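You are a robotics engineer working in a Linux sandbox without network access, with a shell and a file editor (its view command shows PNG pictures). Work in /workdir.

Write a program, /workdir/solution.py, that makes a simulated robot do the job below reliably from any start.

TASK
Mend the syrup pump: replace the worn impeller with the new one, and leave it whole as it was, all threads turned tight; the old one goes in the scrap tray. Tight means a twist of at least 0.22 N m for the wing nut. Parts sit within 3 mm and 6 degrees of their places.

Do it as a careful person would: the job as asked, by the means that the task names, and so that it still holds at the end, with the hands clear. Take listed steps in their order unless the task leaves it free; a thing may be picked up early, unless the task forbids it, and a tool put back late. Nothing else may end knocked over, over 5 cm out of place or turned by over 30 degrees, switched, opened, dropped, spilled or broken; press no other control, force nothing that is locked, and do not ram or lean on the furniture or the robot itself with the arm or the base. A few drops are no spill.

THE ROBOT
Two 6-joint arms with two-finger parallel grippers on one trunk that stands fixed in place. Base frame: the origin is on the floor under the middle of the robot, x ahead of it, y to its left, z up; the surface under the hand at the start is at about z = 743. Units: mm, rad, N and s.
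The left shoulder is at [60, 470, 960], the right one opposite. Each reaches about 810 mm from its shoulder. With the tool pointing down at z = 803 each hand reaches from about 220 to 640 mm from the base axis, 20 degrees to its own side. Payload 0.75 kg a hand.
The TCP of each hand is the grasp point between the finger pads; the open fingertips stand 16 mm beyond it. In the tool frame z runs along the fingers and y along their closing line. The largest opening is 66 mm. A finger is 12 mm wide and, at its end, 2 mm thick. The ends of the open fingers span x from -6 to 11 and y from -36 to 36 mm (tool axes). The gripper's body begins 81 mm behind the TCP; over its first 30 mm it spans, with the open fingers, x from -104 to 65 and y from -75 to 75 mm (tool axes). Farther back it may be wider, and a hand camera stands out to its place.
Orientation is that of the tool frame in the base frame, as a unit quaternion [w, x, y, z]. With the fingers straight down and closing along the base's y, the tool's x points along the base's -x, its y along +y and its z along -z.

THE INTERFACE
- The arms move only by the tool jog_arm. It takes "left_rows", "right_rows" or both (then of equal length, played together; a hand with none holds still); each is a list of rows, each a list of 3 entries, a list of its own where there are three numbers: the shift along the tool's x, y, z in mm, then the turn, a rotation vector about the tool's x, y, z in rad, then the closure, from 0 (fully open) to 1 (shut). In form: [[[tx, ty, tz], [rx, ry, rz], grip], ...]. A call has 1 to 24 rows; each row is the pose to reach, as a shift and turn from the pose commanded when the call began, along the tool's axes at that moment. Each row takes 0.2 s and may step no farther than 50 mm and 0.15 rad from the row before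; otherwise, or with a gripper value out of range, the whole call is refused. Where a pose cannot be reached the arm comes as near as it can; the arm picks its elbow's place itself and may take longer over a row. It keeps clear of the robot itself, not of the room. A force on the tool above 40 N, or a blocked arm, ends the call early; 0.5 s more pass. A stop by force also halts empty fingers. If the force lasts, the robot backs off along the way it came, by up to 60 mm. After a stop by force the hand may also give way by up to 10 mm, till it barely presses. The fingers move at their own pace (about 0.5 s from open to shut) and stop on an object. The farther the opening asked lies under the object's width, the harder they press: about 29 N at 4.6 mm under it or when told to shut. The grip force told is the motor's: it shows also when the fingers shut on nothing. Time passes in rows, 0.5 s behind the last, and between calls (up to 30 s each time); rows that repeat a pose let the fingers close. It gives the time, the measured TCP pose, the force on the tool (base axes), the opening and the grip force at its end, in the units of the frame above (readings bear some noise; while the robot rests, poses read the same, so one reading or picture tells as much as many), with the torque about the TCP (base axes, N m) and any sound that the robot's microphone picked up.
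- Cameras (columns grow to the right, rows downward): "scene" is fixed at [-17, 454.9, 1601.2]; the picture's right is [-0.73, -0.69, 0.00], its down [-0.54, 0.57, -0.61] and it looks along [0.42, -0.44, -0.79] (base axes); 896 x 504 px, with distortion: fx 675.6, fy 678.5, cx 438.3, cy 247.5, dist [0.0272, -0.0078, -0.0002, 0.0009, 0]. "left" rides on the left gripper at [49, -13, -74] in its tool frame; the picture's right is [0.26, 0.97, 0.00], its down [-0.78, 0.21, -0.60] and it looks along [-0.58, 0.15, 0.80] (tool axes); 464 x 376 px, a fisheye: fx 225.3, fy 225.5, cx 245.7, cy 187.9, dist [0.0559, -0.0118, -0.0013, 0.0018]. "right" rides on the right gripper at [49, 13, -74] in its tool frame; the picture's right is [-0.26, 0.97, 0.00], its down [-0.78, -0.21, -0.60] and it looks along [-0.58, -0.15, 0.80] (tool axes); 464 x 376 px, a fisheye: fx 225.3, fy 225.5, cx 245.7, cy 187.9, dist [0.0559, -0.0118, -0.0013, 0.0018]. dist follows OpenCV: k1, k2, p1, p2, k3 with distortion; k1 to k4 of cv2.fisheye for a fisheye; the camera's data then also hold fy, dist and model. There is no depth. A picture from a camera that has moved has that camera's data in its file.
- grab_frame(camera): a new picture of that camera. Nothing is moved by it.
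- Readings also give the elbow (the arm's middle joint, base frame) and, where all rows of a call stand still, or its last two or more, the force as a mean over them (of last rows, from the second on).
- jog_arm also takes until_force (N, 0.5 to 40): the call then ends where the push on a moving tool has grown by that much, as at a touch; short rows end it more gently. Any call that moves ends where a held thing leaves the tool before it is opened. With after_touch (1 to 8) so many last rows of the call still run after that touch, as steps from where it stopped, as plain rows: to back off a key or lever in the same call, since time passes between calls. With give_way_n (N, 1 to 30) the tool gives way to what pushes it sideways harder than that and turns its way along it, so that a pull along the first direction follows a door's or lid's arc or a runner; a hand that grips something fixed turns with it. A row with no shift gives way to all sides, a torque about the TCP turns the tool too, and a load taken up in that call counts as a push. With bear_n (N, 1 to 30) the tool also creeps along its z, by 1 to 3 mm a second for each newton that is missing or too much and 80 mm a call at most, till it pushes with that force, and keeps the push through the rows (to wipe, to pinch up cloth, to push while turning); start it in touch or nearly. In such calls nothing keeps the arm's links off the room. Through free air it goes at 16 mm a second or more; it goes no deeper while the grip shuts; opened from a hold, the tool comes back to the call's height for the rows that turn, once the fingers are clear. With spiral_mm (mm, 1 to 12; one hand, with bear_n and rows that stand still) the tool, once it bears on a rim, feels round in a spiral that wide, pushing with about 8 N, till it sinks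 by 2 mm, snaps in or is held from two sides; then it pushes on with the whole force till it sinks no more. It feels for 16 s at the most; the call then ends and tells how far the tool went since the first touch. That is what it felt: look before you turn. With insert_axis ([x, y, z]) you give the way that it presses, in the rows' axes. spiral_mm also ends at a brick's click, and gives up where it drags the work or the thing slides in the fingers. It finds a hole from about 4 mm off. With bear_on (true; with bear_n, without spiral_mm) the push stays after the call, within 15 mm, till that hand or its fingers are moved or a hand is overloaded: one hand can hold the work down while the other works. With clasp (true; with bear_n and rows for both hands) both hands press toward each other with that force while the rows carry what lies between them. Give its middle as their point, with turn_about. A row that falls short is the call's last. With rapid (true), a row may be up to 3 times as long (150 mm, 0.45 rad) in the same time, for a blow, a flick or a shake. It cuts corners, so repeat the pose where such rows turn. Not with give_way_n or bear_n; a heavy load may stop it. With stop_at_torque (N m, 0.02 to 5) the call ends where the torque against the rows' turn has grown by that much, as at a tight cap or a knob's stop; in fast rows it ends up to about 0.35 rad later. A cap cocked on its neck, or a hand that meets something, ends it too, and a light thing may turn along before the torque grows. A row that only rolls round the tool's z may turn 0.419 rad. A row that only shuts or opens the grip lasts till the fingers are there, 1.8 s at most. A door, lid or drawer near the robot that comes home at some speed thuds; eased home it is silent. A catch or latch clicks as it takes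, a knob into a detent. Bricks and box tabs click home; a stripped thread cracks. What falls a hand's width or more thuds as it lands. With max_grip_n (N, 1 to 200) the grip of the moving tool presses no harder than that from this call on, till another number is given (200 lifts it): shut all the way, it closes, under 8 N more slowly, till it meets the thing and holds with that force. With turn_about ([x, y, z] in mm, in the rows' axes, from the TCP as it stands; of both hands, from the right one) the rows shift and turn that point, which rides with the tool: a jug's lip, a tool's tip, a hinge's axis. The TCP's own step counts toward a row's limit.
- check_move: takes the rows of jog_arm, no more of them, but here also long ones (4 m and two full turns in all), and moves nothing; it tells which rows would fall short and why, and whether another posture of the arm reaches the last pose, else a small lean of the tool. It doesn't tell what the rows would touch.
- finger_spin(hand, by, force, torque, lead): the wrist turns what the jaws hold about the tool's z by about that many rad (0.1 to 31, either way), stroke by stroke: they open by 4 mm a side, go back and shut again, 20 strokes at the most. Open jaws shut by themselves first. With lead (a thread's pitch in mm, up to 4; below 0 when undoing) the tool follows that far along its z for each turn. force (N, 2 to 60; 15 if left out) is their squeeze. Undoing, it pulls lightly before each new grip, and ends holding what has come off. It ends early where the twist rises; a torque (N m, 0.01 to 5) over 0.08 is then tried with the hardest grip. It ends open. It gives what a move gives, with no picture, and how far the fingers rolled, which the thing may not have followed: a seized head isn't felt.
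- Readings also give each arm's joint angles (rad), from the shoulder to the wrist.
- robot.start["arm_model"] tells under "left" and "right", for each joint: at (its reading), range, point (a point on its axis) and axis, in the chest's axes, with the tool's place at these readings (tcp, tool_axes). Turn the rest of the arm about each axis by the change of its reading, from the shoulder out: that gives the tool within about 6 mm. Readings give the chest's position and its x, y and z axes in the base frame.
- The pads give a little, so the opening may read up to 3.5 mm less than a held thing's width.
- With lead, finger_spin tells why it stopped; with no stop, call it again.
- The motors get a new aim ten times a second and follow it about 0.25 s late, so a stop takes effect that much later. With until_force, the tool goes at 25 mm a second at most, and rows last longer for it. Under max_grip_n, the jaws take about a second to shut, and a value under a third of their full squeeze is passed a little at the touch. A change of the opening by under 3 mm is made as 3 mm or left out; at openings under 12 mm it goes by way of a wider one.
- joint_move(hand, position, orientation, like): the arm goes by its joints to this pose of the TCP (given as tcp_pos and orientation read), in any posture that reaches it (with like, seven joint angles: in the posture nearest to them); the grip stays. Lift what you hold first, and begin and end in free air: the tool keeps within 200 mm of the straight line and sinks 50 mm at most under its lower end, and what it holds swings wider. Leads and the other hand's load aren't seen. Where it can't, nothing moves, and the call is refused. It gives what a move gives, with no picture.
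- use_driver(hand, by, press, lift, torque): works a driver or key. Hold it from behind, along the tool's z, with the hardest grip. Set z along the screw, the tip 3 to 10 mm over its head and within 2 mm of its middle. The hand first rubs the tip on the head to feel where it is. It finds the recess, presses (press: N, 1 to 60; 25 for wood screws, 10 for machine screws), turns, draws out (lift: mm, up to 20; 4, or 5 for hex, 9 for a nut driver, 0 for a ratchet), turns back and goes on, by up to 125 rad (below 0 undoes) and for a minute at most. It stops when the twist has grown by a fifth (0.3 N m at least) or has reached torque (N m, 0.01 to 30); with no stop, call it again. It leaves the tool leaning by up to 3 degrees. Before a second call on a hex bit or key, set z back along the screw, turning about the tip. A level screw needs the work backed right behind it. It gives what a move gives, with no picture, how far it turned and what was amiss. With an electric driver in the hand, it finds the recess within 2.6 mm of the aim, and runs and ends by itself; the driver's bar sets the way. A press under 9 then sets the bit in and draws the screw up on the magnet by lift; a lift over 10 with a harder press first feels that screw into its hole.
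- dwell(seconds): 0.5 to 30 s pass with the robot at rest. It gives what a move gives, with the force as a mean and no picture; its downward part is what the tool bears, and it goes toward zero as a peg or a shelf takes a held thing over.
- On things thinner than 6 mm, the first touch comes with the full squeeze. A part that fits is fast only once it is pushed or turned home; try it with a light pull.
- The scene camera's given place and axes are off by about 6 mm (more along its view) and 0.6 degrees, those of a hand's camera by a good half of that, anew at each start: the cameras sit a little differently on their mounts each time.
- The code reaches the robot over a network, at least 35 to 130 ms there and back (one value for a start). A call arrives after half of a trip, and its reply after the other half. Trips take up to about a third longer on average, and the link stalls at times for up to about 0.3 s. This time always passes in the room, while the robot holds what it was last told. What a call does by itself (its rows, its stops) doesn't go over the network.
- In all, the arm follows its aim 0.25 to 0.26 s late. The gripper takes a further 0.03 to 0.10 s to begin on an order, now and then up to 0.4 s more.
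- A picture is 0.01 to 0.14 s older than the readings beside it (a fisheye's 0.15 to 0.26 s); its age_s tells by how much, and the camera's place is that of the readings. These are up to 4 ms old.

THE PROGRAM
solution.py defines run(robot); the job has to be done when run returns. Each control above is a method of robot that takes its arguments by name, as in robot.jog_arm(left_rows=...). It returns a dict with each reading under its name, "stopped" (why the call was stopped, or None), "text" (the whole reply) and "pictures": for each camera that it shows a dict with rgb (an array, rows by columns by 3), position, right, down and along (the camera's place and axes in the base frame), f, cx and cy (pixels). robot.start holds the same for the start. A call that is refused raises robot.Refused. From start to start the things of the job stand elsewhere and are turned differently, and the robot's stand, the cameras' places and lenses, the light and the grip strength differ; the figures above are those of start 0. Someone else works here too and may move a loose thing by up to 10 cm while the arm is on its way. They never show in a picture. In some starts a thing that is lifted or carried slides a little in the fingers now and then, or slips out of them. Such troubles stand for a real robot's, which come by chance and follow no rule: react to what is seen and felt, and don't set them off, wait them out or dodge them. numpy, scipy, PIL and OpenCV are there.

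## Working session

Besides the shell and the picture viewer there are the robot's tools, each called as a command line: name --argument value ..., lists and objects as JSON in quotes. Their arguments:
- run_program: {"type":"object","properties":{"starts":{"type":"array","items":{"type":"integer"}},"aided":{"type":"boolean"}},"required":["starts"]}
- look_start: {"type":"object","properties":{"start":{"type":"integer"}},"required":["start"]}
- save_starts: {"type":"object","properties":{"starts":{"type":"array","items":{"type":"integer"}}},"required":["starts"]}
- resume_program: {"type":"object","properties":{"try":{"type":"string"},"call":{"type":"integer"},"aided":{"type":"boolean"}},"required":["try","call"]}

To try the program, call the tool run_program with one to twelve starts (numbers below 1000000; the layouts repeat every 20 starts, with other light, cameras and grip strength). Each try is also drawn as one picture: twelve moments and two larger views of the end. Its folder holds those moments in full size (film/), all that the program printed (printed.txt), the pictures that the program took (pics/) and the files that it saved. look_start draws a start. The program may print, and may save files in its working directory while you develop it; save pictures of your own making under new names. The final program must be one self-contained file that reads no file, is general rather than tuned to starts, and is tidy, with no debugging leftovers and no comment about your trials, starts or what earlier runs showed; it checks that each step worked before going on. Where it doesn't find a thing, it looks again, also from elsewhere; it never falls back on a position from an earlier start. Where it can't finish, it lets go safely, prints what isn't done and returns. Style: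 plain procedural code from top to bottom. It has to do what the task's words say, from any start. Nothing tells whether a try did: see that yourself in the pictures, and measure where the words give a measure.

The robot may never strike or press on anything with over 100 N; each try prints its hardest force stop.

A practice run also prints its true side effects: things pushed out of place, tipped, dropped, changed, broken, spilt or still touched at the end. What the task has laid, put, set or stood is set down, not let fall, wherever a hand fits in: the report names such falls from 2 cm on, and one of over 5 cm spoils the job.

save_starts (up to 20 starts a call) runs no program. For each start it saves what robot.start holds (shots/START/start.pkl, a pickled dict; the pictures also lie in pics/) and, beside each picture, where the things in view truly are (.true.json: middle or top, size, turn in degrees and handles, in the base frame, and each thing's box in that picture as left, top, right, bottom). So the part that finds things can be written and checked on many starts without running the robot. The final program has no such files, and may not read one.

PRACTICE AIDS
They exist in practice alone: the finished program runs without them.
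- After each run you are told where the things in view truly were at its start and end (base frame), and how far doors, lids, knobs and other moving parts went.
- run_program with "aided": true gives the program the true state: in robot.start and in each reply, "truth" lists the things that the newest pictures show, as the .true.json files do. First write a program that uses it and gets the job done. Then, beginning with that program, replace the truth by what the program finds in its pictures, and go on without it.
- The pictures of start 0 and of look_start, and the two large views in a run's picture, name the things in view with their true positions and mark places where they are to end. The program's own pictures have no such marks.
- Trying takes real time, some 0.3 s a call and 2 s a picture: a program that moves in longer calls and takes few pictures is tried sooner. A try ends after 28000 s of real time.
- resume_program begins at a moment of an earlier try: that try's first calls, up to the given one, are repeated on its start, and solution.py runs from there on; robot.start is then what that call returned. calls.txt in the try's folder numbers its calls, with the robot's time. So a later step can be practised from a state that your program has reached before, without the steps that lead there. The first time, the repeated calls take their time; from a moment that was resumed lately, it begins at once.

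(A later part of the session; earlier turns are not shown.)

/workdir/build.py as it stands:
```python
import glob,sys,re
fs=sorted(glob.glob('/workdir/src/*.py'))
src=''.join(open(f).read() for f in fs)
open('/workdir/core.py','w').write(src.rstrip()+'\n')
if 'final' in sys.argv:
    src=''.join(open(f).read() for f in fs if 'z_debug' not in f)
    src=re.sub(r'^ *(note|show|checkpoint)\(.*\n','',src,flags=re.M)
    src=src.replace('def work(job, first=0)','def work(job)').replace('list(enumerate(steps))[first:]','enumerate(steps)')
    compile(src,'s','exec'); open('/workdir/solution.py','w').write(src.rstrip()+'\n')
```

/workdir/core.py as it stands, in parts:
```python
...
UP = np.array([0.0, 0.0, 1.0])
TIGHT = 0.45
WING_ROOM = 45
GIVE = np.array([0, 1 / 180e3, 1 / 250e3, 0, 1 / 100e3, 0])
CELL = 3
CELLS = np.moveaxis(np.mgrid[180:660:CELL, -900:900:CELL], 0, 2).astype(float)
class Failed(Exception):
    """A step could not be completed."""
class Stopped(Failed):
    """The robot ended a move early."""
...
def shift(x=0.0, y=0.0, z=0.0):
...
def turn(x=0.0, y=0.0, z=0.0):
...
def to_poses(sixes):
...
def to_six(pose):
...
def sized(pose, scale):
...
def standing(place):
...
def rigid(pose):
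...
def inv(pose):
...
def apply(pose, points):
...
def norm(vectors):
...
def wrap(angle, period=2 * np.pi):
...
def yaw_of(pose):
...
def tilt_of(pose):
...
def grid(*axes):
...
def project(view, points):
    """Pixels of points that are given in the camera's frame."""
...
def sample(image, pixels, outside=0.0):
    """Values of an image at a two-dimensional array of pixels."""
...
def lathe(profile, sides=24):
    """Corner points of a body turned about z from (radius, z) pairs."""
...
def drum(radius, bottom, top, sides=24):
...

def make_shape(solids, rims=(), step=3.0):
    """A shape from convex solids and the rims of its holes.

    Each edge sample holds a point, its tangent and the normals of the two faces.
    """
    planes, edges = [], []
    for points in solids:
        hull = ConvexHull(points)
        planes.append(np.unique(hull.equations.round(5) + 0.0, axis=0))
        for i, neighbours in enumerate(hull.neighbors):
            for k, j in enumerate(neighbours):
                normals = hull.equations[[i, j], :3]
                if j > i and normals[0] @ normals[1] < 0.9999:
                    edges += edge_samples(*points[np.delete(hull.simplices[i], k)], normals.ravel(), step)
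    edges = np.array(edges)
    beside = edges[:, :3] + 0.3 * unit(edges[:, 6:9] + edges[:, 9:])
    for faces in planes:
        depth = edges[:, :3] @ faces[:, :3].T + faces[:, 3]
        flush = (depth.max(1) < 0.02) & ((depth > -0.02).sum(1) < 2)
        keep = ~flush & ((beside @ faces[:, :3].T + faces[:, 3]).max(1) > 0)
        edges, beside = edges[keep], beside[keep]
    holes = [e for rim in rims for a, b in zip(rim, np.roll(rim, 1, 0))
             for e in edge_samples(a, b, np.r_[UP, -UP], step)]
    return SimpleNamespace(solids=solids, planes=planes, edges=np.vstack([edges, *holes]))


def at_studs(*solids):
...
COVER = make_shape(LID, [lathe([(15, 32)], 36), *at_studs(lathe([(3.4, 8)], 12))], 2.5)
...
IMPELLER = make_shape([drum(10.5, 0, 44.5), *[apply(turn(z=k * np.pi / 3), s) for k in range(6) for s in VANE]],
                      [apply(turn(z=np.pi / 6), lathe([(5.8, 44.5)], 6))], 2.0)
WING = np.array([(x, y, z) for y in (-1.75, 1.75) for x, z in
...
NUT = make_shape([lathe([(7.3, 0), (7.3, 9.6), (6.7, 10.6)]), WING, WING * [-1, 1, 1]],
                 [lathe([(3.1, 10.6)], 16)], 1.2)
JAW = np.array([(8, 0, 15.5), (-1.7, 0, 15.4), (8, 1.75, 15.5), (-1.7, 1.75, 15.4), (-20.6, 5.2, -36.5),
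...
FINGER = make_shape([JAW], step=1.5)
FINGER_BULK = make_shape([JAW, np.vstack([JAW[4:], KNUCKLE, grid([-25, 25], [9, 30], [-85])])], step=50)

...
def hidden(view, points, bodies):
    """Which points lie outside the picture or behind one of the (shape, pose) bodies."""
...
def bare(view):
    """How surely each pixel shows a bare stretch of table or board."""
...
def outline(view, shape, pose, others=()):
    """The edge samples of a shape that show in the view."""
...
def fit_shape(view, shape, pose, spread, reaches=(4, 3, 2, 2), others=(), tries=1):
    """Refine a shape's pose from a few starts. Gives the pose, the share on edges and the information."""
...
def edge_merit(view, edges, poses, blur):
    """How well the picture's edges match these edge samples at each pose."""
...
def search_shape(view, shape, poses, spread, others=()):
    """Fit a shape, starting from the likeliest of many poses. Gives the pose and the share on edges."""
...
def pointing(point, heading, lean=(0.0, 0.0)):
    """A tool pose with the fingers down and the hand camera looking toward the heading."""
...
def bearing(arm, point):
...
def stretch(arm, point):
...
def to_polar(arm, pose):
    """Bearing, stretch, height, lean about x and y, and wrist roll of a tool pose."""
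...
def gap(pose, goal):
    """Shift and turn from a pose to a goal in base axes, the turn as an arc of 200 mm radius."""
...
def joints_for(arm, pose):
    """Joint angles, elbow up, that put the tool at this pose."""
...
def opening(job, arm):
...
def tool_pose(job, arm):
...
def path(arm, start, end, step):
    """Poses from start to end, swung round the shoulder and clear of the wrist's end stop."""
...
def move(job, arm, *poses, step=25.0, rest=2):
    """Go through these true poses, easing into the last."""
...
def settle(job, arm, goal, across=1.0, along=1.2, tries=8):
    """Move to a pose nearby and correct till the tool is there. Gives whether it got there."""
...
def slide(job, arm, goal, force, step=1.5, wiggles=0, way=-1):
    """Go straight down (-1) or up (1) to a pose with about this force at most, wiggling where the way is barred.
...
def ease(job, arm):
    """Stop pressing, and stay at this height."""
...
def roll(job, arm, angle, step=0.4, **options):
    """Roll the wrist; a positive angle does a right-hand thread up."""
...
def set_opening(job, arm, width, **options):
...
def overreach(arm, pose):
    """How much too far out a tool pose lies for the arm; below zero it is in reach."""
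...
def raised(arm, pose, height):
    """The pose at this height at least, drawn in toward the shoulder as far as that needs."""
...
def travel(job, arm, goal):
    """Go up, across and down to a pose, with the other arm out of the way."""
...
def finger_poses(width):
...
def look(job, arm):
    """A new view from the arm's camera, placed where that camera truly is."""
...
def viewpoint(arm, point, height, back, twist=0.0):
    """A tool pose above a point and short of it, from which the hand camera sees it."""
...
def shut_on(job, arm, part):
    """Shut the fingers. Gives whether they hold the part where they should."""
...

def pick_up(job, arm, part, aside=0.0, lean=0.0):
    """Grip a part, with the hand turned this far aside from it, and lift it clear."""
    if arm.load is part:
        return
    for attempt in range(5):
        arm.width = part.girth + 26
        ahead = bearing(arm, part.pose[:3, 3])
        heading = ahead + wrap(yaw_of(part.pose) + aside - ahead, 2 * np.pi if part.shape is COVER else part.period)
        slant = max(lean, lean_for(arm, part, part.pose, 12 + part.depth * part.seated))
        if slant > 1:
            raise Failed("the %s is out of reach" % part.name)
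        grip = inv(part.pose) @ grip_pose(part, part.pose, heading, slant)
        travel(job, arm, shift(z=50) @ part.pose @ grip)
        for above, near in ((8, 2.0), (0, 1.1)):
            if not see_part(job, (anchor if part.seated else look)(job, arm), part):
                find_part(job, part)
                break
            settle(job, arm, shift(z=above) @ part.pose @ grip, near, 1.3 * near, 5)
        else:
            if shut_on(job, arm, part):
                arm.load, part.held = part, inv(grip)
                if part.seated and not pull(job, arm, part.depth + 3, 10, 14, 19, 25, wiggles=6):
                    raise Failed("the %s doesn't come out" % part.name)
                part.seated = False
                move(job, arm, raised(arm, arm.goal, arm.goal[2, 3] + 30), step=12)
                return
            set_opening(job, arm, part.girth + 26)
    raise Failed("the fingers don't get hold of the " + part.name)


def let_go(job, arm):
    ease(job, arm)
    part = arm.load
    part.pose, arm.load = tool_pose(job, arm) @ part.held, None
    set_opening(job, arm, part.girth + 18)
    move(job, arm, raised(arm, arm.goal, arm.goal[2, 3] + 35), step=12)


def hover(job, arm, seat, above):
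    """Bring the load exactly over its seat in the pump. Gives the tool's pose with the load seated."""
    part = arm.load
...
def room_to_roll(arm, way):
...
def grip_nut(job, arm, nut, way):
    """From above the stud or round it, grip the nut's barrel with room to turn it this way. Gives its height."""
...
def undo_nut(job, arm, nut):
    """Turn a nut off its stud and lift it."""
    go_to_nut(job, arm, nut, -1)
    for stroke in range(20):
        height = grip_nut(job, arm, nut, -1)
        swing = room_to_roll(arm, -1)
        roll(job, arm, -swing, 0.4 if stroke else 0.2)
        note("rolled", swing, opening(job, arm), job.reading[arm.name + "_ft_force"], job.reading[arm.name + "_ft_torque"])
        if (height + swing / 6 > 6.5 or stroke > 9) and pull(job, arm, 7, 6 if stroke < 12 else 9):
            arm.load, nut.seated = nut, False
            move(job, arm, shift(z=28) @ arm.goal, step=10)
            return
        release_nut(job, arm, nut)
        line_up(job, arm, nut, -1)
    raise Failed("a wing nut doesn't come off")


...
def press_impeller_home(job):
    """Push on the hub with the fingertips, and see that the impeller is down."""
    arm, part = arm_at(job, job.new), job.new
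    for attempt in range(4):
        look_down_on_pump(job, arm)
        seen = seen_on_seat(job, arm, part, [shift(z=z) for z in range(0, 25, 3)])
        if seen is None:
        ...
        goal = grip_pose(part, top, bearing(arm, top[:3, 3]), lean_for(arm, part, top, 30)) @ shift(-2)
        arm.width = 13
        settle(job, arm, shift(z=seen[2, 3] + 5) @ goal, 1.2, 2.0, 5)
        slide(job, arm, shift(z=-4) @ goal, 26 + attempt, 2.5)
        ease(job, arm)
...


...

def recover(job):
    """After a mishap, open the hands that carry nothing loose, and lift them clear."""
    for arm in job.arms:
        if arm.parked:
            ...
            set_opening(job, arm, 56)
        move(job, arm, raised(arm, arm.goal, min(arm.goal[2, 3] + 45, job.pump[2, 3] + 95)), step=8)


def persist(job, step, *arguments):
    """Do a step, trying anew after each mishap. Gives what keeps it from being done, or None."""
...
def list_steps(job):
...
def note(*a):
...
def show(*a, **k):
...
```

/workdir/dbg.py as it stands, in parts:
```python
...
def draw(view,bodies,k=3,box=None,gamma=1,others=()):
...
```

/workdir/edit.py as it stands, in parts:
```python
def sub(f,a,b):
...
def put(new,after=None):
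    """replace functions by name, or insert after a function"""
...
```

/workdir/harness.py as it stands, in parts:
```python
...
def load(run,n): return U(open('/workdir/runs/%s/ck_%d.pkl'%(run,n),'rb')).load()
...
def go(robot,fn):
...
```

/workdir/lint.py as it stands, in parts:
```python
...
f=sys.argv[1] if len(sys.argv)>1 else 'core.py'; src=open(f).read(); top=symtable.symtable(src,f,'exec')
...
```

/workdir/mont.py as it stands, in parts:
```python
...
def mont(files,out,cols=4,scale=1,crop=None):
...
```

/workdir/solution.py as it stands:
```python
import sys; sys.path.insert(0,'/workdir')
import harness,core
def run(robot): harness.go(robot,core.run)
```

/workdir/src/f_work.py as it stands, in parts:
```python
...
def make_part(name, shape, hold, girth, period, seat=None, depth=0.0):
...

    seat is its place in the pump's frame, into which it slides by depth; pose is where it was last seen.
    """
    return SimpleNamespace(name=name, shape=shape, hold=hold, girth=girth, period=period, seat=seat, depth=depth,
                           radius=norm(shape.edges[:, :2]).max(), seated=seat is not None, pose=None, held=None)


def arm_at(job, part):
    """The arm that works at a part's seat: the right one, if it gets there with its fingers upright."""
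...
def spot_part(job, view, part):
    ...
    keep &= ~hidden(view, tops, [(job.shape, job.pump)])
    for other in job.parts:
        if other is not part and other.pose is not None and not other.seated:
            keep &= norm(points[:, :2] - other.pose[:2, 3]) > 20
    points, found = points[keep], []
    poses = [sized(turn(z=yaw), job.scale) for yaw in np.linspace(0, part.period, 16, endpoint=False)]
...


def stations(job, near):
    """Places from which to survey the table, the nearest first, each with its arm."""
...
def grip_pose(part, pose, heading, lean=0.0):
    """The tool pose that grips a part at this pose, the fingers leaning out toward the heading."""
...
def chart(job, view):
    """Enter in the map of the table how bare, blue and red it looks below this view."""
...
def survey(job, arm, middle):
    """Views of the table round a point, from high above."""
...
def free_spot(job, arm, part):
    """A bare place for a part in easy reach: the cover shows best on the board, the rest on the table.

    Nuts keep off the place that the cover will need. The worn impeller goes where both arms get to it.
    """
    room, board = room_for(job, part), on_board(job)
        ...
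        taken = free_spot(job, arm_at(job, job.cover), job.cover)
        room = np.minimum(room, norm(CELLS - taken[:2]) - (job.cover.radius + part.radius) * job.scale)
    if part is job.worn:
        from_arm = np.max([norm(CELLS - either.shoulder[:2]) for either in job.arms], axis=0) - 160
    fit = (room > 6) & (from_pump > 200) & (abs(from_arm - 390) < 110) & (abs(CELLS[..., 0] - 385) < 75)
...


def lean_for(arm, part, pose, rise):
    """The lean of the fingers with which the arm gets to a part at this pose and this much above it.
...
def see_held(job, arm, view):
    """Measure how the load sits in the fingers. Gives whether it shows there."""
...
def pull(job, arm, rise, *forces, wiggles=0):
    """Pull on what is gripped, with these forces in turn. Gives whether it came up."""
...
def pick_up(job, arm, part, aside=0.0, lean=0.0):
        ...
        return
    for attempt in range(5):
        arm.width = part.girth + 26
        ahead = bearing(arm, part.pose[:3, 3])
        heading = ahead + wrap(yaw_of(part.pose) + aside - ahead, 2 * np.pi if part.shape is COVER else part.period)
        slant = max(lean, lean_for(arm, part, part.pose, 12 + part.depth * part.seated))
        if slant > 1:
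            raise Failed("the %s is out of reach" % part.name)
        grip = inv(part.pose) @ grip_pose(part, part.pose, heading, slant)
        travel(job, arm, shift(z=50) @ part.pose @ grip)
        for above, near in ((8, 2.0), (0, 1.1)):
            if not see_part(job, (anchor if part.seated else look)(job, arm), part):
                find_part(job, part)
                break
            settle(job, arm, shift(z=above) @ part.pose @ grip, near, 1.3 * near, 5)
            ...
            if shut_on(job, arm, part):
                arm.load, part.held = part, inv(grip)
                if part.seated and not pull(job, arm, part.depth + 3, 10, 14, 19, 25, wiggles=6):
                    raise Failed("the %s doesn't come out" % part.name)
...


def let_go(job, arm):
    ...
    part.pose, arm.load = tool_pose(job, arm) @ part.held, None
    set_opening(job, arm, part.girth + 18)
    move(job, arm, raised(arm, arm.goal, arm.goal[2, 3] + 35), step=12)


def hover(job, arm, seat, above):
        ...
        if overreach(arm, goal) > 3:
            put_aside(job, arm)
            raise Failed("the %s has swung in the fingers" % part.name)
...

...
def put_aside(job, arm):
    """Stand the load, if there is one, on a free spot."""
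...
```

```bash
cd /workdir && cp -r src tmp/src_030 && python - <<'E'
from edit import *
# --- nuts
sub('g_nuts','''    for stroke in range(20):
        height = grip_nut(job, arm, nut, -1)
        swing = room_to_roll(arm, -1)
        roll(job, arm, -swing, 0.4 if stroke else 0.2)
''','''    height = 0.0
    for stroke in range(20):
        seen = grip_nut(job, arm, nut, -1)
        swing = room_to_roll(arm, -1)
        roll(job, arm, -swing, 0.4 if stroke else 0.2)
        height = max(height, seen) + PITCH * swing / (2 * np.pi)
''')
sub('g_nuts','if (height + swing / 6 > 6.5 or stroke > 9) and pull(job, arm, 7, 6 if stroke < 12 else 9):','if height > 5.8 and pull(job, arm, 7, 6 if height < 9.5 else 9):')
sub('a_geometry','TIGHT = 0.45\n','TIGHT = 0.45\nPITCH = 1.0\n')
sub('h_job','''        arm.width = 13
        settle(job, arm, shift(z=seen[2, 3] + 5) @ goal, 1.2, 2.0, 5)
''','''        settle(job, arm, shift(z=seen[2, 3] + 6) @ goal, 1.2, 2.0, 5)
        set_opening(job, arm, 13)
''')
# --- shapes
sub('b_shapes','''def make_shape(solids, rims=(), step=3.0):
    """A shape from convex solids and the rims of its holes.
''','''def grounded(solids, pose):
    """The pose, shifted so that these solids rest on z = 0 with their middle over the origin."""
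    corners = apply(pose, np.vstack(solids))
    return shift(*-corners[:, :2].mean(0), -corners[:, 2].min()) @ pose


def make_shape(solids, rims=(), step=3.0, tumbles=()):
    """A shape from convex solids, the rims of its holes and each (tilt, spin) at which it can lie on its side.
''')
sub('b_shapes','''    return SimpleNamespace(solids=solids, planes=planes, edges=np.vstack([edges, *holes]))''',
'''    return SimpleNamespace(solids=solids, planes=planes, edges=np.vstack([edges, *holes]),
                           tumbles=[grounded(solids, turn(y=tilt) @ turn(z=spin)) for tilt, spin in tumbles])''')
sub('b_shapes','lathe([(5.8, 44.5)], 6))], 2.0)','lathe([(5.8, 44.5)], 6))], 2.0, [(1.57, 0.52), (2.32, 0.52)])')
sub('b_shapes','[lathe([(3.1, 10.6)], 16)], 1.2)','[lathe([(3.1, 10.6)], 16)], 1.2, [(1.57, 1.27), (1.57, 1.57), (1.57, 1.87), (2.01, 1.57)])\nNUT_BULK = make_shape(at_studs(drum(21, 0, 28, 12)), step=50)')
sub('b_shapes','grid([-25, 25], [9, 30], [-85])])], step=50)','''grid([-25, 25], [9, 30], [-85])])], step=8)
PALM = np.vstack([grid([-30, -10, 10, 30], np.linspace(-75, 75, 11), [-81, -111]),
                  grid(np.linspace(-104, 65, 12), [-28, 0, 28], [-81, -111])])''')
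# --- work
sub('f_work','''    seat is its place in the pump's frame, into which it slides by depth; pose is where it was last seen.
''','''    seat is its place in the pump's frame, into which it slides by depth; pose is where it was last seen.
    held is its pose in the hand, and lay, after a makeshift grip, how it is to be laid down.
''')
sub('f_work','''seated=seat is not None, pose=None, held=None)''','''seated=seat is not None,
                           pose=None, held=None, lay=None)''')
put('''
def tumbled(part):
    return tilt_of(rigid(part.pose)) > 0.5


def footing(part):
    """The frame on the table under a tumbled part, with x toward the part's top."""
    corners = apply(part.pose, np.vstack(part.shape.solids))
    return standing([*corners[:, :2].mean(0), corners[:, 2].min(), np.arctan2(part.pose[1, 2], part.pose[0, 2])])


def obstacles(job, part):
    """The pump and the loose parts but this one, as (shape, pose) bodies."""
    loose = [other for other in job.parts if other is not part and not other.seated]
    return [(job.shape, job.pump), (NUT_BULK, job.pump), *[(other.shape, other.pose) for other in loose]]


def hand_room(pose, width, bodies):
    """How far the open hand stays from these bodies on its way straight down to a pose."""
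    fingers = [apply(side, FINGER_BULK.edges[:, :3]) for side in finger_poses(width)]
    points = np.vstack([apply(shift(z=z) @ pose, np.vstack([PALM, *fingers])) for z in range(0, 140, 10)])
    return min((apply(inv(at), points) @ faces[:, :3].T + faces[:, 3]).max(1).min()
               for shape, at in bodies for faces in shape.planes)


def workable(job, arm, part, pose, width):
    """Whether the open hand gets to a pose clear of other things, with a bent wrist and off its end stops."""
    angles = joints_for(arm, pose)
    return (overreach(arm, pose) < -10 and angles[1] < 1.15 and angles[4] > 0.3 and abs(angles[5]) < 2.7
            and hand_room(pose, width, obstacles(job, part)) > 6)


def see_part(job, view, part):
    """Update a part's pose from a close view. Gives whether it is still about there."""
    if part.seated:
        part.pose = job.pump @ part.seat
        return True
    start, rests, tilt = part.pose, [np.eye(4)], 0.04
    if tumbled(part):
        start, rests = sized(footing(part), job.scale), part.shape.tumbles
    elif tilt_of(rigid(start)) < 0.06:
        start, tilt = sized(standing([*start[:3, 3], yaw_of(start)]), job.scale), 0.004
    near, fits = np.arange(-12, 12.1, 1.5), []
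    nudges = to_poses(grid(near, near, [-4, 0, 4], [0], [0], np.arange(-3, 4) * 1.5 / part.radius))
    for rest in rests:
        fits += [fit_shape(view, part.shape, start @ rest, [2.5, 2.5, 3, tilt, tilt, 0.08], (8, 6, 4, 3, 2), tries=12),
                 search_shape(view, part.shape, start @ nudges @ rest, [1.5, 1.5, 3, tilt, tilt, 0.05])]
    pose, share = max(fits, key=lambda fit: fit[1])[:2]
    note("see", part.name, share, share, to_six(inv(part.pose) @ pose), tilt_of(rigid(pose)))
    show(view, [(part.shape, pose)])
    if share > 0.37:
        part.pose = pose
    return share > 0.37


def likely_places(job, view, part):
    """The places on the table below a view where the colours suit a part, and nothing else is known to be."""
    busy = 1 - bare(view)
    sign = {"wing nut": view.gold, "worn impeller": view.brown * busy,
            "new impeller": (1 - view.brown) * busy, "cover": cv2.dilate(busy, np.ones((25, 25)))}[part.name]
    points = CELLS[norm(CELLS - view.camera[:2, 3]) < 230]
    points = np.c_[points, np.full(len(points), job.table + 4)]
    tops = points + part.hold * UP
    keep = sample(cv2.blur(sign, (9, 9)), project(view, apply(inv(view.camera), tops))[:, None])[:, 0] > 0.3
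    keep &= ~hidden(view, tops, obstacles(job, part)[:2])
    for _, pose in obstacles(job, part):
        keep &= norm(points[:, :2] - pose[:2, 3]) > 25
    return points[keep]


def spot_part(job, view, part, rests):
    """Search a view from high above for a part that rests in one of these ways. Gives poses with their shares."""
    points, poses, merit, found = likely_places(job, view, part), [], [], []
    if not len(points) or not rests:
        return found
    overhead = SimpleNamespace(**{**vars(view), "camera": pointing([0, 0, 300], 0.0), "blockers": []})
    places = to_poses(np.c_[points, 0 * points])
    for rest in rests:
        edges = outline(overhead, part.shape, rest)
        edges = edges[abs(edges[:, 3:6] @ rest[2, :3]) < 0.7]
        for yaw in np.arange(48) * np.pi / 24 if tilt_of(rest) else np.arange(16) * part.period / 16:
            poses.append(sized(turn(z=yaw), job.scale) @ rest)
            merit.append(edge_merit(view, edges, places @ poses[-1], 0.8))
    merit = np.array(merit)
    while len(found) < 4 and merit.max() > 0.1:
        k, j = np.unravel_index(merit.argmax(), merit.shape)
        note("merit", merit.max(), points[j])
        merit[:, norm(points - points[j]) < 8] = 0
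        tilt = 0.12 if part.shape is IMPELLER else 0.02
        found.append(fit_shape(view, part.shape, places[j] @ poses[k], [2, 2, 3, tilt, tilt, 0.08], tries=10)[:2])
    return found


def sight_part(job, arm, part):
    """Look at a loose part from as close as the hand safely gets. Gives whether it is there."""
    for above in (65, 100, 140, 180):
        pose = viewpoint(arm, part.pose[:3, 3], part.hold + above, 20)
        if hand_room(pose, arm.width, obstacles(job, part)) > 15:
            break
    travel(job, arm, pose)
    return see_part(job, look(job, arm), part)


def find_part(job, part):
    """Search the table for a loose part, outward from where it was last. A doubtful find gets a closer look."""
    last = part.pose
    for arm, middle in stations(job, last[:3, 3]):
        views, found = survey(job, arm, middle), [(last, 0.0)]
        for rests in ([np.eye(4)], part.shape.tumbles):
            found += [fit for view in views for fit in spot_part(job, view, part, rests)]
            pose, share = max(found, key=lambda fit: fit[1])
            if share > 0.5:
                break
        note("find", part.name, pose[:3, 3], tilt_of(rigid(pose)), share, sorted(round(float(f[1]), 2) for f in found)[::-1])
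        turned = yaw_of(pose) - yaw_of(last)
        part.pose = pose @ turn(z=wrap(turned, part.period) - turned)
        if share > 0.5 or (share > 0.27 and sight_part(job, arm, part)):
            return
    part.pose = last
    raise Failed("the %s is nowhere to be seen" % part.name)
''','arm_at')
put('''
def place_at(job, arm, spot):
    """The load's pose on a spot, turned so that the hand has room there, also to stand it up later."""
    part, places = arm.load, []
    lay = grounded(part.shape.solids, sized(np.eye(4) if part.lay is None else part.lay, job.scale))
    for twist in (0, 0.5, -0.5, 1, -1, 1.5, -1.5, 2, -2, 2.5, -2.5):
        places.append(standing([*spot, twist - to_polar(arm, shift(*spot) @ lay @ inv(part.held))[5]]) @ lay)
        laid = SimpleNamespace(**{**vars(part), "pose": places[-1]})
        poses = [laid.pose @ inv(part.held), *makeshift_grips(laid)[:tumbled(laid)]]
        if all(workable(job, arm, part, pose, 56) for pose in poses):
            return places[-1]
    return places[0]


def carry_over(job, arm, spot):
    """Hold the load over a spot and chart what lies round it. Gives the load's pose on the spot."""
    place = place_at(job, arm, spot)
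    travel(job, arm, shift(z=60) @ place @ inv(arm.load.held))
    view = look(job, arm)
    see_held(job, arm, view)
    if arm.load.lay is None:
        chart(job, view)
    return place
''','hover')
put('''
def makeshift_grips(part):
    """Tool poses that grip a tumbled or cramped part. The first leans far enough to stand a tumbled one up."""
    if tumbled(part):
        point, heading = apply(part.pose, [0, 0, max(part.hold, 14)]) - 7 * UP, yaw_of(footing(part))
        point[2] = max(point[2], footing(part)[2, 3])
    else:
        point, heading = apply(part.pose, [0, 0, part.hold - 5]), yaw_of(part.pose)
    return [pointing(point, heading + k * np.pi / 2) @ turn(y=-lean) @ shift(-3 - 5 * np.sign(lean), 0, -15.5)
            for lean, ks in ((-0.66, [0]), *[(lean, [0, 2, 1, 3]) for lean in (0, 0.3, -0.3, 0.6, -0.6)]) for k in ks]


def retrieve(job, part):
    """Take a tumbled, cramped or far part to a free spot: upright if the grip allows, and else as it lay."""
    arm = min(job.arms, key=lambda arm: stretch(arm, part.pose[:3, 3]))
    arm.width = 56
    if not sight_part(job, arm, part):
        find_part(job, part)
        return
    for k, pose in list(enumerate(makeshift_grips(part)))[not tumbled(part):]:
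        if workable(job, arm, part, pose, 56) and hand_room(pose, 56, [(part.shape, part.pose)]) > 1:
            break
    else:
        raise Failed("the hand can't get at the " + part.name)
    note("retrieve", k, part.pose[:3, 3], tilt_of(rigid(part.pose)), joints_for(arm, pose))
    travel(job, arm, raised(arm, pose, job.pump[2, 3] + 95))
    move(job, arm, raised(arm, shift(z=35) @ pose, 0), step=15, rest=3)
    for above in (18, 6):
        if not see_part(job, look(job, arm), part):
            move(job, arm, raised(arm, arm.goal, job.pump[2, 3] + 95))
            return
        pose = makeshift_grips(part)[k]
        settle(job, arm, shift(z=above) @ pose, 1.5, 2.0, 5)
    slide(job, arm, shift(z=-4 * (part.shape is NUT)) @ pose, 4)
    ease(job, arm)
    width = set_opening(job, arm, 0)
    note("pinch", width, gap(pose, tool_pose(job, arm)))
    if width < 5:
        raise Failed("the fingers don't get hold of the " + part.name)
    arm.load, part.held, part.lay = part, inv(tool_pose(job, arm)) @ part.pose, np.eye(4)
    if tumbled(part):
        part.lay = turn(y=-1.56 * (k == 0)) @ inv(footing(part)) @ rigid(part.pose)
    move(job, arm, raised(arm, arm.goal, job.pump[2, 3] + 95), step=15)
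    put_aside(job, arm)
''','put_aside')
sub('f_work','''        slant = max(lean, lean_for(arm, part, part.pose, 12 + part.depth * part.seated))
        if slant > 1:
            raise Failed("the %s is out of reach" % part.name)
        grip = inv(part.pose) @ grip_pose(part, part.pose, heading, slant)
''','''        slant = max(lean, lean_for(arm, part, part.pose, 12 + part.depth * part.seated))
        grip = inv(part.pose) @ grip_pose(part, part.pose, heading, min(slant, 1))
        if not part.seated and lean < 1 and (
                tumbled(part) or slant > 1 or hand_room(part.pose @ grip, arm.width, obstacles(job, part)) < 4):
            retrieve(job, part)
            continue
        if slant > 1:
            raise Failed("the %s is out of reach" % part.name)
''')
sub('f_work','''    for attempt in range(5):
        arm.width = part.girth + 26''','''    for attempt in range(10):
        arm.width = part.girth + 26''')
sub('f_work','''                arm.load, part.held = part, inv(grip)
''','''                arm.load, part.held, part.lay = part, inv(grip), None
''')
sub('f_work','set_opening(job, arm, part.girth + 18)','set_opening(job, arm, max(part.girth, opening(job, arm)) + 18)')
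sub('f_work','''    Nuts keep off the place that the cover will need. The worn impeller goes where both arms get to it.
''','''    Nuts keep off the place that the cover will need. What the other arm may need goes where both get to it.
''')
sub('f_work','''    if part is job.worn:
''','''    if part is job.worn or arm is not (job.arms[1] if part is job.new else arm_at(job, part)):
''')
sub('h_job','''job.pump[2, 3] + 95)), step=8)
''','''job.pump[2, 3] + 95)), step=8)
        if arm.load and part.lay is not None:
            put_aside(job, arm)
''')
E
python build.py; python lint.py; grep -n "^def " src/f_work.py | cut -d'(' -f1 | cut -d' ' -f2 | tr '\n' ' '
```

```text
unused {'VANE'}
long [] lines 1714
make_part arm_at tumbled footing obstacles hand_room workable see_part likely_places spot_part sight_part stations find_part tray_middle find_tray grip_pose heading_for chart survey on_board room_for free_spot lean_for shut_on see_held pull pick_up let_go hover place_at carry_over set_down put_aside makeshift_grips retrieve 
```

```bash
cd /workdir && python - <<'E'
from edit import *
sub('f_work','''def spot_part(job, view, part, rests):
    """Search a view from high above for a part that rests in one of these ways. Gives poses with their shares."""
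    points, poses, merit, found = likely_places(job, view, part), [], [], []
''','''def spot_part(job, view, part, points, rests):
    """Search a view from above for a part that rests in these ways at these points. Gives poses with their shares."""
    poses, merit, found = [], [], []
''')
sub('f_work','tilt = 0.12 if part.shape is IMPELLER else 0.02','tilt = 0.02 if part.shape is NUT else 0.12')
sub('f_work','''            found += [fit for view in views for fit in spot_part(job, view, part, rests)]
''','''            for view in views:
                found += spot_part(job, view, part, likely_places(job, view, part), rests)
''')
sub('f_work','''        turned = yaw_of(pose) - yaw_of(last)
        part.pose = pose @ turn(z=wrap(turned, part.period) - turned)
''','''        part.pose = turned_like(part, pose, last)
''')
put('''
def turned_like(part, pose, other):
    """Of the poses in which a part looks the same, the one that is turned most like another."""
    turned = yaw_of(pose) - yaw_of(other)
    return pose @ turn(z=wrap(turned, part.period) - turned)


def over_seat(job, part):
    """Whether a part is so near its seat that it may have sunk onto it."""
    return norm(gap(part.pose, job.pump @ part.seat)[:3]) < part.depth + 1
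''','tumbled')
put('''
def find_on_pump(job, part):
    """Search the top of the pump for a part that has dropped. Gives whether it lies there."""
    arm, near = arm_at(job, part), np.arange(-70, 71, 2.5)
    travel(job, arm, viewpoint(arm, job.pump[:3, 3], 100, 10))
    points = grid(near, near, part.seat[2, 3] + np.linspace(0, part.depth, 3))
    points = points[norm(points[:, :2]) < (70 if part.shape is NUT else 36)]
    for nut in job.nuts:
        points = points[norm(points[:, :2] - nut.seat[:2, 3]) >= 20 * nut.seated]
    found = spot_part(job, look(job, arm), part, apply(job.pump, points), [np.eye(4)])
    pose, share = max(found, key=lambda fit: fit[1], default=(part.pose, 0))
    note("on pump", part.name, share, to_six(inv(job.pump @ part.seat) @ pose))
    if share > 0.42:
        part.pose = turned_like(part, pose, part.pose)
    return share > 0.42
''','find_part')
sub('f_work','pose=None, held=None, lay=None)','pose=None, held=None, lay=None, dropped=False)')
put('''
def pick_up(job, arm, part, aside=0.0, lean=0.0):
    """Grip a part, with the hand turned this far aside from it, and lift it clear."""
    if arm.load is part:
        return
    for attempt in range(10):
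        arm.width, on_table = part.girth + 26, part.pose[2, 3] < job.table + 50
        ahead = bearing(arm, part.pose[:3, 3])
        heading = ahead + wrap(yaw_of(part.pose) + aside - ahead, 2 * np.pi if part.shape is COVER else part.period)
        slant = lean_for(arm, part, part.pose, 12 + part.depth * over_seat(job, part))
        grip = inv(part.pose) @ grip_pose(part, part.pose, heading, min(max(lean, slant), 0.66))
        cramped = on_table and hand_room(part.pose @ grip, arm.width, obstacles(job, part)) < 4
        if not part.seated and (tumbled(part) or cramped or slant == np.inf):
            retrieve(job, part)
            continue
        travel(job, arm, shift(z=50) @ part.pose @ grip)
        for above, near in ((8, 2.0), (0, 1.1)):
            if not see_part(job, (anchor if part.seated else look)(job, arm), part):
                find_part(job, part)
                break
            settle(job, arm, shift(z=above) @ part.pose @ grip, near, 1.3 * near, 5)
        else:
            if shut_on(job, arm, part):
                arm.load, part.held, part.lay = part, inv(grip), None
                if over_seat(job, part) and not pull(job, arm, part.depth + 3, 10, 14, 19, 25, wiggles=6):
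                    raise Failed("the %s doesn't come out" % part.name)
                part.seated = False
                move(job, arm, raised(arm, arm.goal, arm.goal[2, 3] + 30), step=12)
                return
            set_opening(job, arm, part.girth + 26)
    raise Failed("the fingers don't get hold of the " + part.name)


def recover(job):
    """After a mishap, open the hands that carry nothing loose, and lift them clear."""
    for arm in job.arms:
        if arm.parked:
            continue
        ease(job, arm)
        part = arm.load
        if part:
            part.pose = tool_pose(job, arm) @ part.held
            part.dropped = opening(job, arm) < 2 and not part.seated
            if over_seat(job, part) and not part.seated and not part.dropped:
                part.seated = not pull(job, arm, 8, 8)
            if part.seated or part.dropped:
                arm.load = None
        if not arm.load:
            set_opening(job, arm, max(WING_ROOM * job.scale, opening(job, arm)))
        move(job, arm, raised(arm, arm.goal, min(arm.goal[2, 3] + 45, job.pump[2, 3] + 95)), step=8)


def tidy_up(job):
    """Lay down what is in a makeshift grip, find what has dropped, and take it off the pump if it lies there."""
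    for arm in job.arms:
        if arm.load and arm.load.lay is not None:
            put_aside(job, arm)
    for part in job.parts:
        if not part.dropped:
            continue
        arm = arm_at(job, part)
        if norm(gap(part.pose, job.pump)[:2]) < 130 and find_on_pump(job, part):
            pick_up(job, arm, part, bearing(arm, part.pose[:3, 3]) - yaw_of(part.pose))
            put_aside(job, arm)
        else:
            find_part(job, part)
        part.dropped = False
''')
sub('h_job','''                recover(job)
            step(job''','''                recover(job)
                tidy_up(job)
            step(job''')
E
cat > drops.py <<'E'
"""dev: lets loads fall on purpose, to practise the recovery"""
import core,numpy as np,os,re
def install(plans):
    st=int(re.search(r'start(\d+)',os.getcwd())[1]); plan=list(plans[st]); travel=core.travel; ck=core.checkpoint; S={'k':-1}
    def checkpoint(job,name): S['k']=int(name.split()[0]); ck(job,name)
    def t(job,arm,goal):
        if arm.load and plan and plan[0][0]<=S['k']:
            k,frac,up=plan.pop(0); p=core.raised(arm,arm.goal,arm.goal[2,3]+up); core.move(job,arm,p)
            if frac: core.move(job,arm,core.shift(*(goal-p)[:2,3]*frac)@p)
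            core.set_opening(job,arm,core.opening(job,arm)+9); core.move(job,arm,core.raised(arm,arm.goal,arm.goal[2,3]+25)); core.set_opening(job,arm,0)
            raise core.Stopped('DROPPED '+arm.load.name)
        travel(job,arm,goal)
    core.travel=t; core.checkpoint=checkpoint
E
python build.py; python lint.py; cat dev_solution.py; cat > t9.py <<'E'
from dbg import *
import harness,json
from PIL import Image
run='030_start29'
L=pickle.load(open(f'runs/{run}/log.pkl','rb')); job=harness.load(run,776); core.note=print; nut=job.nuts[2]; ims=[]
def pic(run,job,L,n,name):
    d=json.load(open(f'runs/{run}/pics/{name}.json')); d['rgb']=np.array(Image.open(f'runs/{run}/pics/{name}.png').convert('RGB'))
    job.reading=next(r for _,_,r in L[n::-1] if 'left_tcp_pos' in r); job.robot=SimpleNamespace(grab_frame=lambda camera:{'pictures':{camera:d}})
    return look(job,job.arms['right' in name])
for n,name in ((780,'840_right'),(782,'843_right'),(786,'847_right'),(788,'849_right'),(794,'855_left')):
    v=pic(run,job,L,n,name); t=time.time(); P=likely_places(job,v,nut); f=spot_part(job,v,nut,P,NUT.tumbles)
    print(n,len(P),[(p[:3,3],round(s,2),round(tilt_of(rigid(p)),2)) for p,s in f],time.time()-t)
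    if f: nut.pose=max(f,key=lambda x:x[1])[0]; u=project(v,apply(inv(v.camera),nut.pose[:3,3])); ims.append(draw(v,[(NUT,nut.pose)],6,(u[0]-30,u[1]-25,u[0]+30,u[1]+25)))
    if n==788:
        t=time.time(); print([(int(workable(job,job.arms[1],nut,g,56)),round(hand_room(g,56,[(NUT,nut.pose)]))) for g in makeshift_grips(nut)],time.time()-t)
mont(ims,'tmp/a.png',3)
E
python t9.py
```

```text
unused {'VANE'}
long [] lines 1756
import sys; sys.path.insert(0,'/workdir')
import harness,core
def run(robot): harness.go(robot,core.run)
780 0 [] 0.058194875717163086
782 0 [] 0.05646061897277832
merit 0.7182542454238526 [ 282.    -588.     742.743]
merit 0.42995883672449703 [ 276.    -582.     742.743]
merit 0.39918350277992426 [ 288.    -594.     742.743]
merit 0.39787504476338953 [ 294.    -585.     742.743]
786 86 [(array([ 277.056, -593.164,  753.461]), np.float64(0.64), np.float64(2.01)), (array([ 269.087, -583.08 ,  753.64 ]), np.float64(0.18), np.float64(2.01)), (array([ 288.224, -599.045,  752.157]), np.float64(0.35), np.float64(2.01)), (array([ 297.168, -591.41 ,  750.979]), np.float64(0.17), np.float64(1.57))] 1.8175575733184814
merit 0.7067341618134012 [ 282.    -588.     742.743]
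merit 0.49732378046845077 [ 276.    -582.     742.743]
merit 0.4407172217243375 [ 294.    -585.     742.743]
merit 0.400266647124348 [ 288.    -594.     742.743]
788 95 [(array([ 276.532, -592.667,  752.962]), np.float64(0.71), np.float64(2.01)), (array([ 271.498, -584.767,  753.592]), np.float64(0.39), np.float64(2.01)), (array([ 300.916, -590.797,  749.744]), np.float64(0.21), np.float64(1.57)), (array([ 287.923, -597.866,  751.301]), np.float64(0.3), np.float64(2.01))] 1.788170337677002
[(1, 8), (1, 8), (1, 8), (0, 9), (1, 9), (1, 9), (1, 8), (0, 9), (0, 9), (1, 8), (1, 9), (0, 9), (1, 9), (0, 8), (0, 8), (0, 9), (0, 9), (1, 8), (1, 8), (1, 10), (1, 10)] 0.319413423538208
merit 0.35780937860828066 [528.     63.    742.743]
merit 0.2988517053595933 [513.     78.    742.743]
merit 0.2882647363269392 [522.     75.    742.743]
merit 0.2842168931461254 [516.     39.    742.743]
794 32 [(array([533.617,  68.246, 753.43 ]), np.float64(0.28), np.float64(2.01)), (array([505.685,  80.356, 753.168]), np.float64(0.35), np.float64(2.01)), (array([521.607,  83.448, 750.78 ]), np.float64(0.25), np.float64(1.57)), (array([515.77 ,  33.553, 749.537]), np.float64(0.33), np.float64(1.57))] 1.750960350036621
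```

```bash
cd /workdir && python - <<'E'
from edit import *
sub('f_work','''    for _, pose in obstacles(job, part):
        keep &= norm(points[:, :2] - pose[:2, 3]) > 25
''','''    for shape, pose in loose_bodies(job, part):
        keep &= norm(points[:, :2] - pose[:2, 3]) > (25 if shape is NUT else 45)
''')
sub('f_work','obstacles(job, part)[:2]','pump_bodies(job)')
put('''
def pump_bodies(job):
    return [(job.shape, job.pump), (NUT_BULK, job.pump)]


def loose_bodies(job, part):
    """The loose parts but this one, as (shape, pose) bodies."""
    return [(other.shape, other.pose) for other in job.parts if other is not part and not other.seated]


def obstacles(job, part):
    return pump_bodies(job) + loose_bodies(job, part)
''','footing')
sub('f_work','''    for other in job.parts:
        if other is not part and not other.seated:
            room = np.minimum(room, norm(CELLS - other.pose[:2, 3]) - other.radius * job.scale)
''','''    for shape, pose in loose_bodies(job, part):
        room = np.minimum(room, norm(CELLS - pose[:2, 3]) - shape.radius * job.scale)
''')
sub('f_work','''                           radius=norm(shape.edges[:, :2]).max(), seated=seat is not None,
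                           pose=None,''','''                           seated=seat is not None, pose=None,''')
sub('b_shapes','''    return SimpleNamespace(solids=solids, planes=planes, edges=np.vstack([edges, *holes]),
''','''    return SimpleNamespace(solids=solids, planes=planes, edges=np.vstack([edges, *holes]),
                           radius=norm(edges[:, :2]).max(),
''')
s=open('src/f_work.py').read().replace('part.radius','part.shape.radius').replace('job.cover.radius','COVER.radius').replace('(25 if shape is NUT else 45)','1.4 * shape.radius'); open('src/f_work.py','w').write(s)
E
python build.py; python lint.py
cat >> drops.py <<'E'
def practise(job,part,n):
    from core import pick_up,travel,set_opening,move,raised,persist,put_aside,free_spot,shift,inv,place_at,Stopped
    arm=job.arms[1] if part is job.new else core.arm_at(job,part)
    for k in range(n):
        S=[0]
        def step(job):
            pick_up(job,arm,part)
            if not S[0]:
                S[0]=1; travel(job,arm,shift(z=130)@place_at(job,arm,free_spot(job,arm,part))@core.turn(.45*(k%2),.3)@inv(part.held))
                set_opening(job,arm,50); set_opening(job,arm,0); raise Stopped('DROPPED')
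        core.checkpoint(job,'%d drop'%(20+k))
        if persist(job,step): print('lost at',k); return
    put_aside(job,arm); print('all',n)
def trial(w,nuts,n=4):
    st=int(re.search(r'start(\d+)',os.getcwd())[1])
    def work(job):
        for name,step,*a in core.list_steps(job)[:3+(st in nuts)]: core.persist(job,step,*a)
        practise(job,job.nuts[0] if st in nuts else job.new,n)
    core.work=work; core.run(w)
E
cat > solution.py <<'E'
import sys; sys.path.insert(0,'/workdir')
import harness,drops
def run(robot): harness.go(robot,lambda w:drops.trial(w,(22,31,35,40),3))
E
```

```text
unused {'VANE'}
long [] lines 1762
```

run_program --starts '[22,31,35,40,46,48]' --aided true

```text
start 22: the program ran to its end; ended at 162 s after 95 calls; force stops 0; side effects: ip nut0 is still touched; picture: runs/031_start22/film.png
truly, at the start (base frame, mm): syrup pump middle [384.0, -166.0, 797.0], turned -124.0 degrees; new impeller middle [469.0, -484.0, 771.0], turned -36.0 degrees; pump cover middle [355.0, -146.0, 853.0], turned -124.0 degrees; wing nut middle [393.0, -172.0, 857.0], turned 84.0 degrees; wing nut middle [349.0, -80.0, 857.0], turned -17.0 degrees; wing nut middle [291.0, -164.0, 857.0], turned 95.0 degrees; scrap tray top [419.0, 96.0, 746.0], turned -93.0 degrees; scrap tray middle [419.0, 96.0, 755.0], turned -93.0 degrees; spares board middle [364.0, -517.0, 746.0], turned -103.0 degrees; pump leaflet middle [698.0, -299.0, 873.0], turned -99.0 degrees; drip insert middle [359.0, 321.0, 754.0], turned -88.0 degrees
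truly, at the end (base frame, mm): syrup pump middle [384.0, -166.0, 797.0], turned -124.0 degrees; new impeller middle [469.0, -484.0, 771.0], turned -36.0 degrees; pump cover middle [355.0, -146.0, 853.0], turned -124.0 degrees; wing nut middle [392.0, -174.0, 893.0], turned 46.0 degrees; wing nut middle [349.0, -80.0, 857.0], turned -17.0 degrees; wing nut middle [291.0, -164.0, 857.0], turned 95.0 degrees; scrap tray top [419.0, 96.0, 746.0], turned -93.0 degrees; scrap tray middle [419.0, 96.0, 755.0], turned -93.0 degrees; pump leaflet middle [698.0, -299.0, 873.0], turned -99.0 degrees; spares board middle [364.0, -517.0, 746.0], turned -103.0 degrees; deli cup middle [716.0, 50.0, 780.0], turned -6.0 degrees
EXC TypeError('slice indices must be integers or None or have an __index__ method')

start 31: the program ran to its end; ended at 217 s after 133 calls; force stops 0; side effects: ip nut0 is still touched; picture: runs/031_start31/film.png
truly, at the start (base frame, mm): syrup pump middle [416.0, -119.0, 799.0], turned -67.0 degrees; new impeller middle [273.0, -428.0, 774.0], turned 104.0 degrees; pump cover middle [385.0, -132.0, 854.0], turned -67.0 degrees; wing nut middle [426.0, -114.0, 856.0], turned -67.0 degrees; wing nut middle [326.0, -103.0, 857.0], turned -165.0 degrees; wing nut middle [366.0, -195.0, 857.0], turned -93.0 degrees; scrap tray top [421.0, 126.0, 749.0], turned -75.0 degrees; scrap tray middle [421.0, 126.0, 758.0], turned -75.0 degrees; pump leaflet middle [680.0, -252.0, 884.0], turned -95.0 degrees; drip insert middle [360.0, 349.0, 757.0], turned -88.0 degrees; spares board middle [332.0, -512.0, 749.0], turned -104.0 degrees
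truly, at the end (base frame, mm): syrup pump middle [416.0, -119.0, 799.0], turned -67.0 degrees; new impeller middle [273.0, -428.0, 774.0], turned 104.0 degrees; pump cover middle [384.0, -132.0, 854.0], turned -67.0 degrees; wing nut middle [427.0, -114.0, 897.0], turned 25.0 degrees; wing nut middle [326.0, -103.0, 857.0], turned -165.0 degrees; wing nut middle [366.0, -195.0, 857.0], turned -93.0 degrees; scrap tray top [421.0, 126.0, 749.0], turned -75.0 degrees; scrap tray middle [421.0, 126.0, 758.0], turned -75.0 degrees; pump leaflet middle [680.0, -252.0, 884.0], turned -95.0 degrees; deli cup middle [715.0, 76.0, 781.0], turned -6.0 degrees; spares board middle [332.0, -512.0, 749.0], turned -104.0 degrees
EXC TypeError('slice indices must be integers or None or have an __index__ method')

start 35: the program ran to its end; ended at 197 s after 127 calls; force stops 0; side effects: ip nut0 is still touched; picture: runs/031_start35/film.png
truly, at the start (base frame, mm): syrup pump middle [343.0, -161.0, 789.0], turned -126.0 degrees; new impeller middle [314.0, -487.0, 761.0], turned 3.0 degrees; pump cover middle [314.0, -139.0, 848.0], turned -126.0 degrees; wing nut middle [353.0, -168.0, 852.0], turned 163.0 degrees; wing nut middle [309.0, -68.0, 852.0], turned 146.0 degrees; wing nut middle [244.0, -157.0, 851.0], turned -126.0 degrees; scrap tray top [445.0, 79.0, 734.0], turned -74.0 degrees; scrap tray middle [445.0, 79.0, 742.0], turned -74.0 degrees; drip insert middle [357.0, 319.0, 742.0], turned -88.0 degrees; pump leaflet middle [652.0, -319.0, 865.0], turned -94.0 degrees; spares board middle [340.0, -546.0, 734.0], turned -91.0 degrees; deli cup middle [714.0, 47.0, 767.0], turned -6.0 degrees
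truly, at the end (base frame, mm): syrup pump middle [343.0, -161.0, 789.0], turned -126.0 degrees; new impeller middle [314.0, -487.0, 761.0], turned 3.0 degrees; pump cover middle [314.0, -139.0, 848.0], turned -126.0 degrees; wing nut middle [352.0, -171.0, 886.0], turned -167.0 degrees; wing nut middle [309.0, -68.0, 852.0], turned 146.0 degrees; wing nut middle [244.0, -157.0, 851.0], turned -126.0 degrees; scrap tray top [445.0, 79.0, 734.0], turned -74.0 degrees; scrap tray middle [445.0, 79.0, 742.0], turned -74.0 degrees; pump leaflet middle [652.0, -319.0, 865.0], turned -94.0 degrees; spares board middle [340.0, -546.0, 734.0], turned -91.0 degrees; deli cup middle [714.0, 47.0, 767.0], turned -6.0 degrees
EXC TypeError('slice indices must be integers or None or have an __index__ method')

start 40: the program ran to its end; ended at 208 s after 125 calls; force stops 0; side effects: ip nut0 is still touched; picture: runs/031_start40/film.png
truly, at the start (base frame, mm): syrup pump middle [386.0, 30.0, 802.0], turned -135.0 degrees; new impeller middle [403.0, -369.0, 774.0], turned 15.0 degrees; pump cover middle [360.0, 56.0, 861.0], turned -135.0 degrees; wing nut middle [395.0, 22.0, 864.0], turned 71.0 degrees; wing nut middle [366.0, 127.0, 865.0], turned -155.0 degrees; wing nut middle [289.0, 50.0, 864.0], turned -135.0 degrees; scrap tray top [399.0, 278.0, 747.0], turned -95.0 degrees; spares board middle [364.0, -323.0, 747.0], turned -79.0 degrees; scrap tray middle [399.0, 278.0, 755.0], turned -95.0 degrees; pump leaflet middle [723.0, -12.0, 874.0], turned -93.0 degrees
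truly, at the end (base frame, mm): syrup pump middle [386.0, 30.0, 802.0], turned -135.0 degrees; new impeller middle [403.0, -369.0, 774.0], turned 15.0 degrees; pump cover middle [360.0, 56.0, 861.0], turned -135.0 degrees; wing nut middle [395.0, 22.0, 911.0], turned 112.0 degrees; wing nut middle [366.0, 127.0, 865.0], turned -155.0 degrees; wing nut middle [289.0, 50.0, 864.0], turned -135.0 degrees; scrap tray top [399.0, 278.0, 747.0], turned -95.0 degrees; scrap tray middle [399.0, 278.0, 755.0], turned -95.0 degrees; pump leaflet middle [723.0, -12.0, 874.0], turned -93.0 degrees; spares board middle [364.0, -323.0, 747.0], turned -79.0 degrees; deli cup middle [657.0, 287.0, 781.0], turned 2.0 degrees
EXC TypeError('slice indices must be integers or None or have an __index__ method')

start 46: the program ran to its end; ended at 92 s after 53 calls; force stops 0; side effects: none; picture: runs/031_start46/film.png
truly, at the start (base frame, mm): syrup pump middle [388.0, -187.0, 807.0], turned -119.0 degrees; new impeller middle [500.0, -397.0, 781.0], turned 161.0 degrees; pump cover middle [356.0, -170.0, 865.0], turned -119.0 degrees; wing nut middle [398.0, -193.0, 869.0], turned 164.0 degrees; wing nut middle [343.0, -101.0, 868.0], turned -119.0 degrees; wing nut middle [291.0, -195.0, 868.0], turned -21.0 degrees; scrap tray top [472.0, 147.0, 754.0], turned -76.0 degrees; scrap tray middle [472.0, 147.0, 763.0], turned -76.0 degrees; drip insert middle [304.0, 367.0, 762.0], turned -76.0 degrees; spares board middle [454.0, -452.0, 754.0], turned -80.0 degrees
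truly, at the end (base frame, mm): syrup pump middle [388.0, -187.0, 807.0], turned -119.0 degrees; new impeller middle [500.0, -397.0, 781.0], turned 161.0 degrees; pump cover middle [356.0, -170.0, 865.0], turned -119.0 degrees; wing nut middle [398.0, -193.0, 869.0], turned 164.0 degrees; wing nut middle [343.0, -101.0, 868.0], turned -119.0 degrees; wing nut middle [291.0, -195.0, 868.0], turned -21.0 degrees; scrap tray top [472.0, 147.0, 754.0], turned -76.0 degrees; spares board middle [454.0, -452.0, 754.0], turned -80.0 degrees; drip insert middle [304.0, 367.0, 762.0], turned -76.0 degrees; pump leaflet middle [723.0, -150.0, 885.0], turned -87.0 degrees
EXC ValueError('matmul: Input operand 1 does not have enough dimensions (has 0, gufunc core with signature (n?,k),(k,m?)->(n?,m?) requires 1)')

start 48: the program ran to its end; ended at 87 s after 49 calls; force stops 0; side effects: none; picture: runs/031_start48/film.png
truly, at the start (base frame, mm): syrup pump middle [425.0, -175.0, 791.0], turned -79.0 degrees; new impeller middle [440.0, -535.0, 765.0], turned -31.0 degrees; pump cover middle [390.0, -182.0, 849.0], turned -79.0 degrees; wing nut middle [437.0, -172.0, 854.0], turned -177.0 degrees; wing nut middle [335.0, -138.0, 854.0], turned -173.0 degrees; wing nut middle [356.0, -243.0, 853.0], turned -139.0 degrees; scrap tray top [496.0, 105.0, 737.0], turned -106.0 degrees; scrap tray middle [496.0, 105.0, 745.0], turned -106.0 degrees; drip insert middle [361.0, 325.0, 746.0], turned -83.0 degrees; spares board middle [439.0, -502.0, 738.0], turned -90.0 degrees
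truly, at the end (base frame, mm): syrup pump middle [425.0, -175.0, 791.0], turned -79.0 degrees; new impeller middle [440.0, -535.0, 765.0], turned -31.0 degrees; pump cover middle [390.0, -182.0, 849.0], turned -79.0 degrees; wing nut middle [437.0, -172.0, 854.0], turned -177.0 degrees; wing nut middle [335.0, -138.0, 854.0], turned -173.0 degrees; wing nut middle [356.0, -243.0, 853.0], turned -139.0 degrees; scrap tray top [496.0, 105.0, 737.0], turned -106.0 degrees; spares board middle [439.0, -502.0, 738.0], turned -90.0 degrees; pump leaflet middle [755.0, -295.0, 871.0], turned -91.0 degrees
EXC ValueError('matmul: Input operand 1 does not have enough dimensions (has 0, gufunc core with signature (n?,k),(k,m?)->(n?,m?) requires 1)')
```

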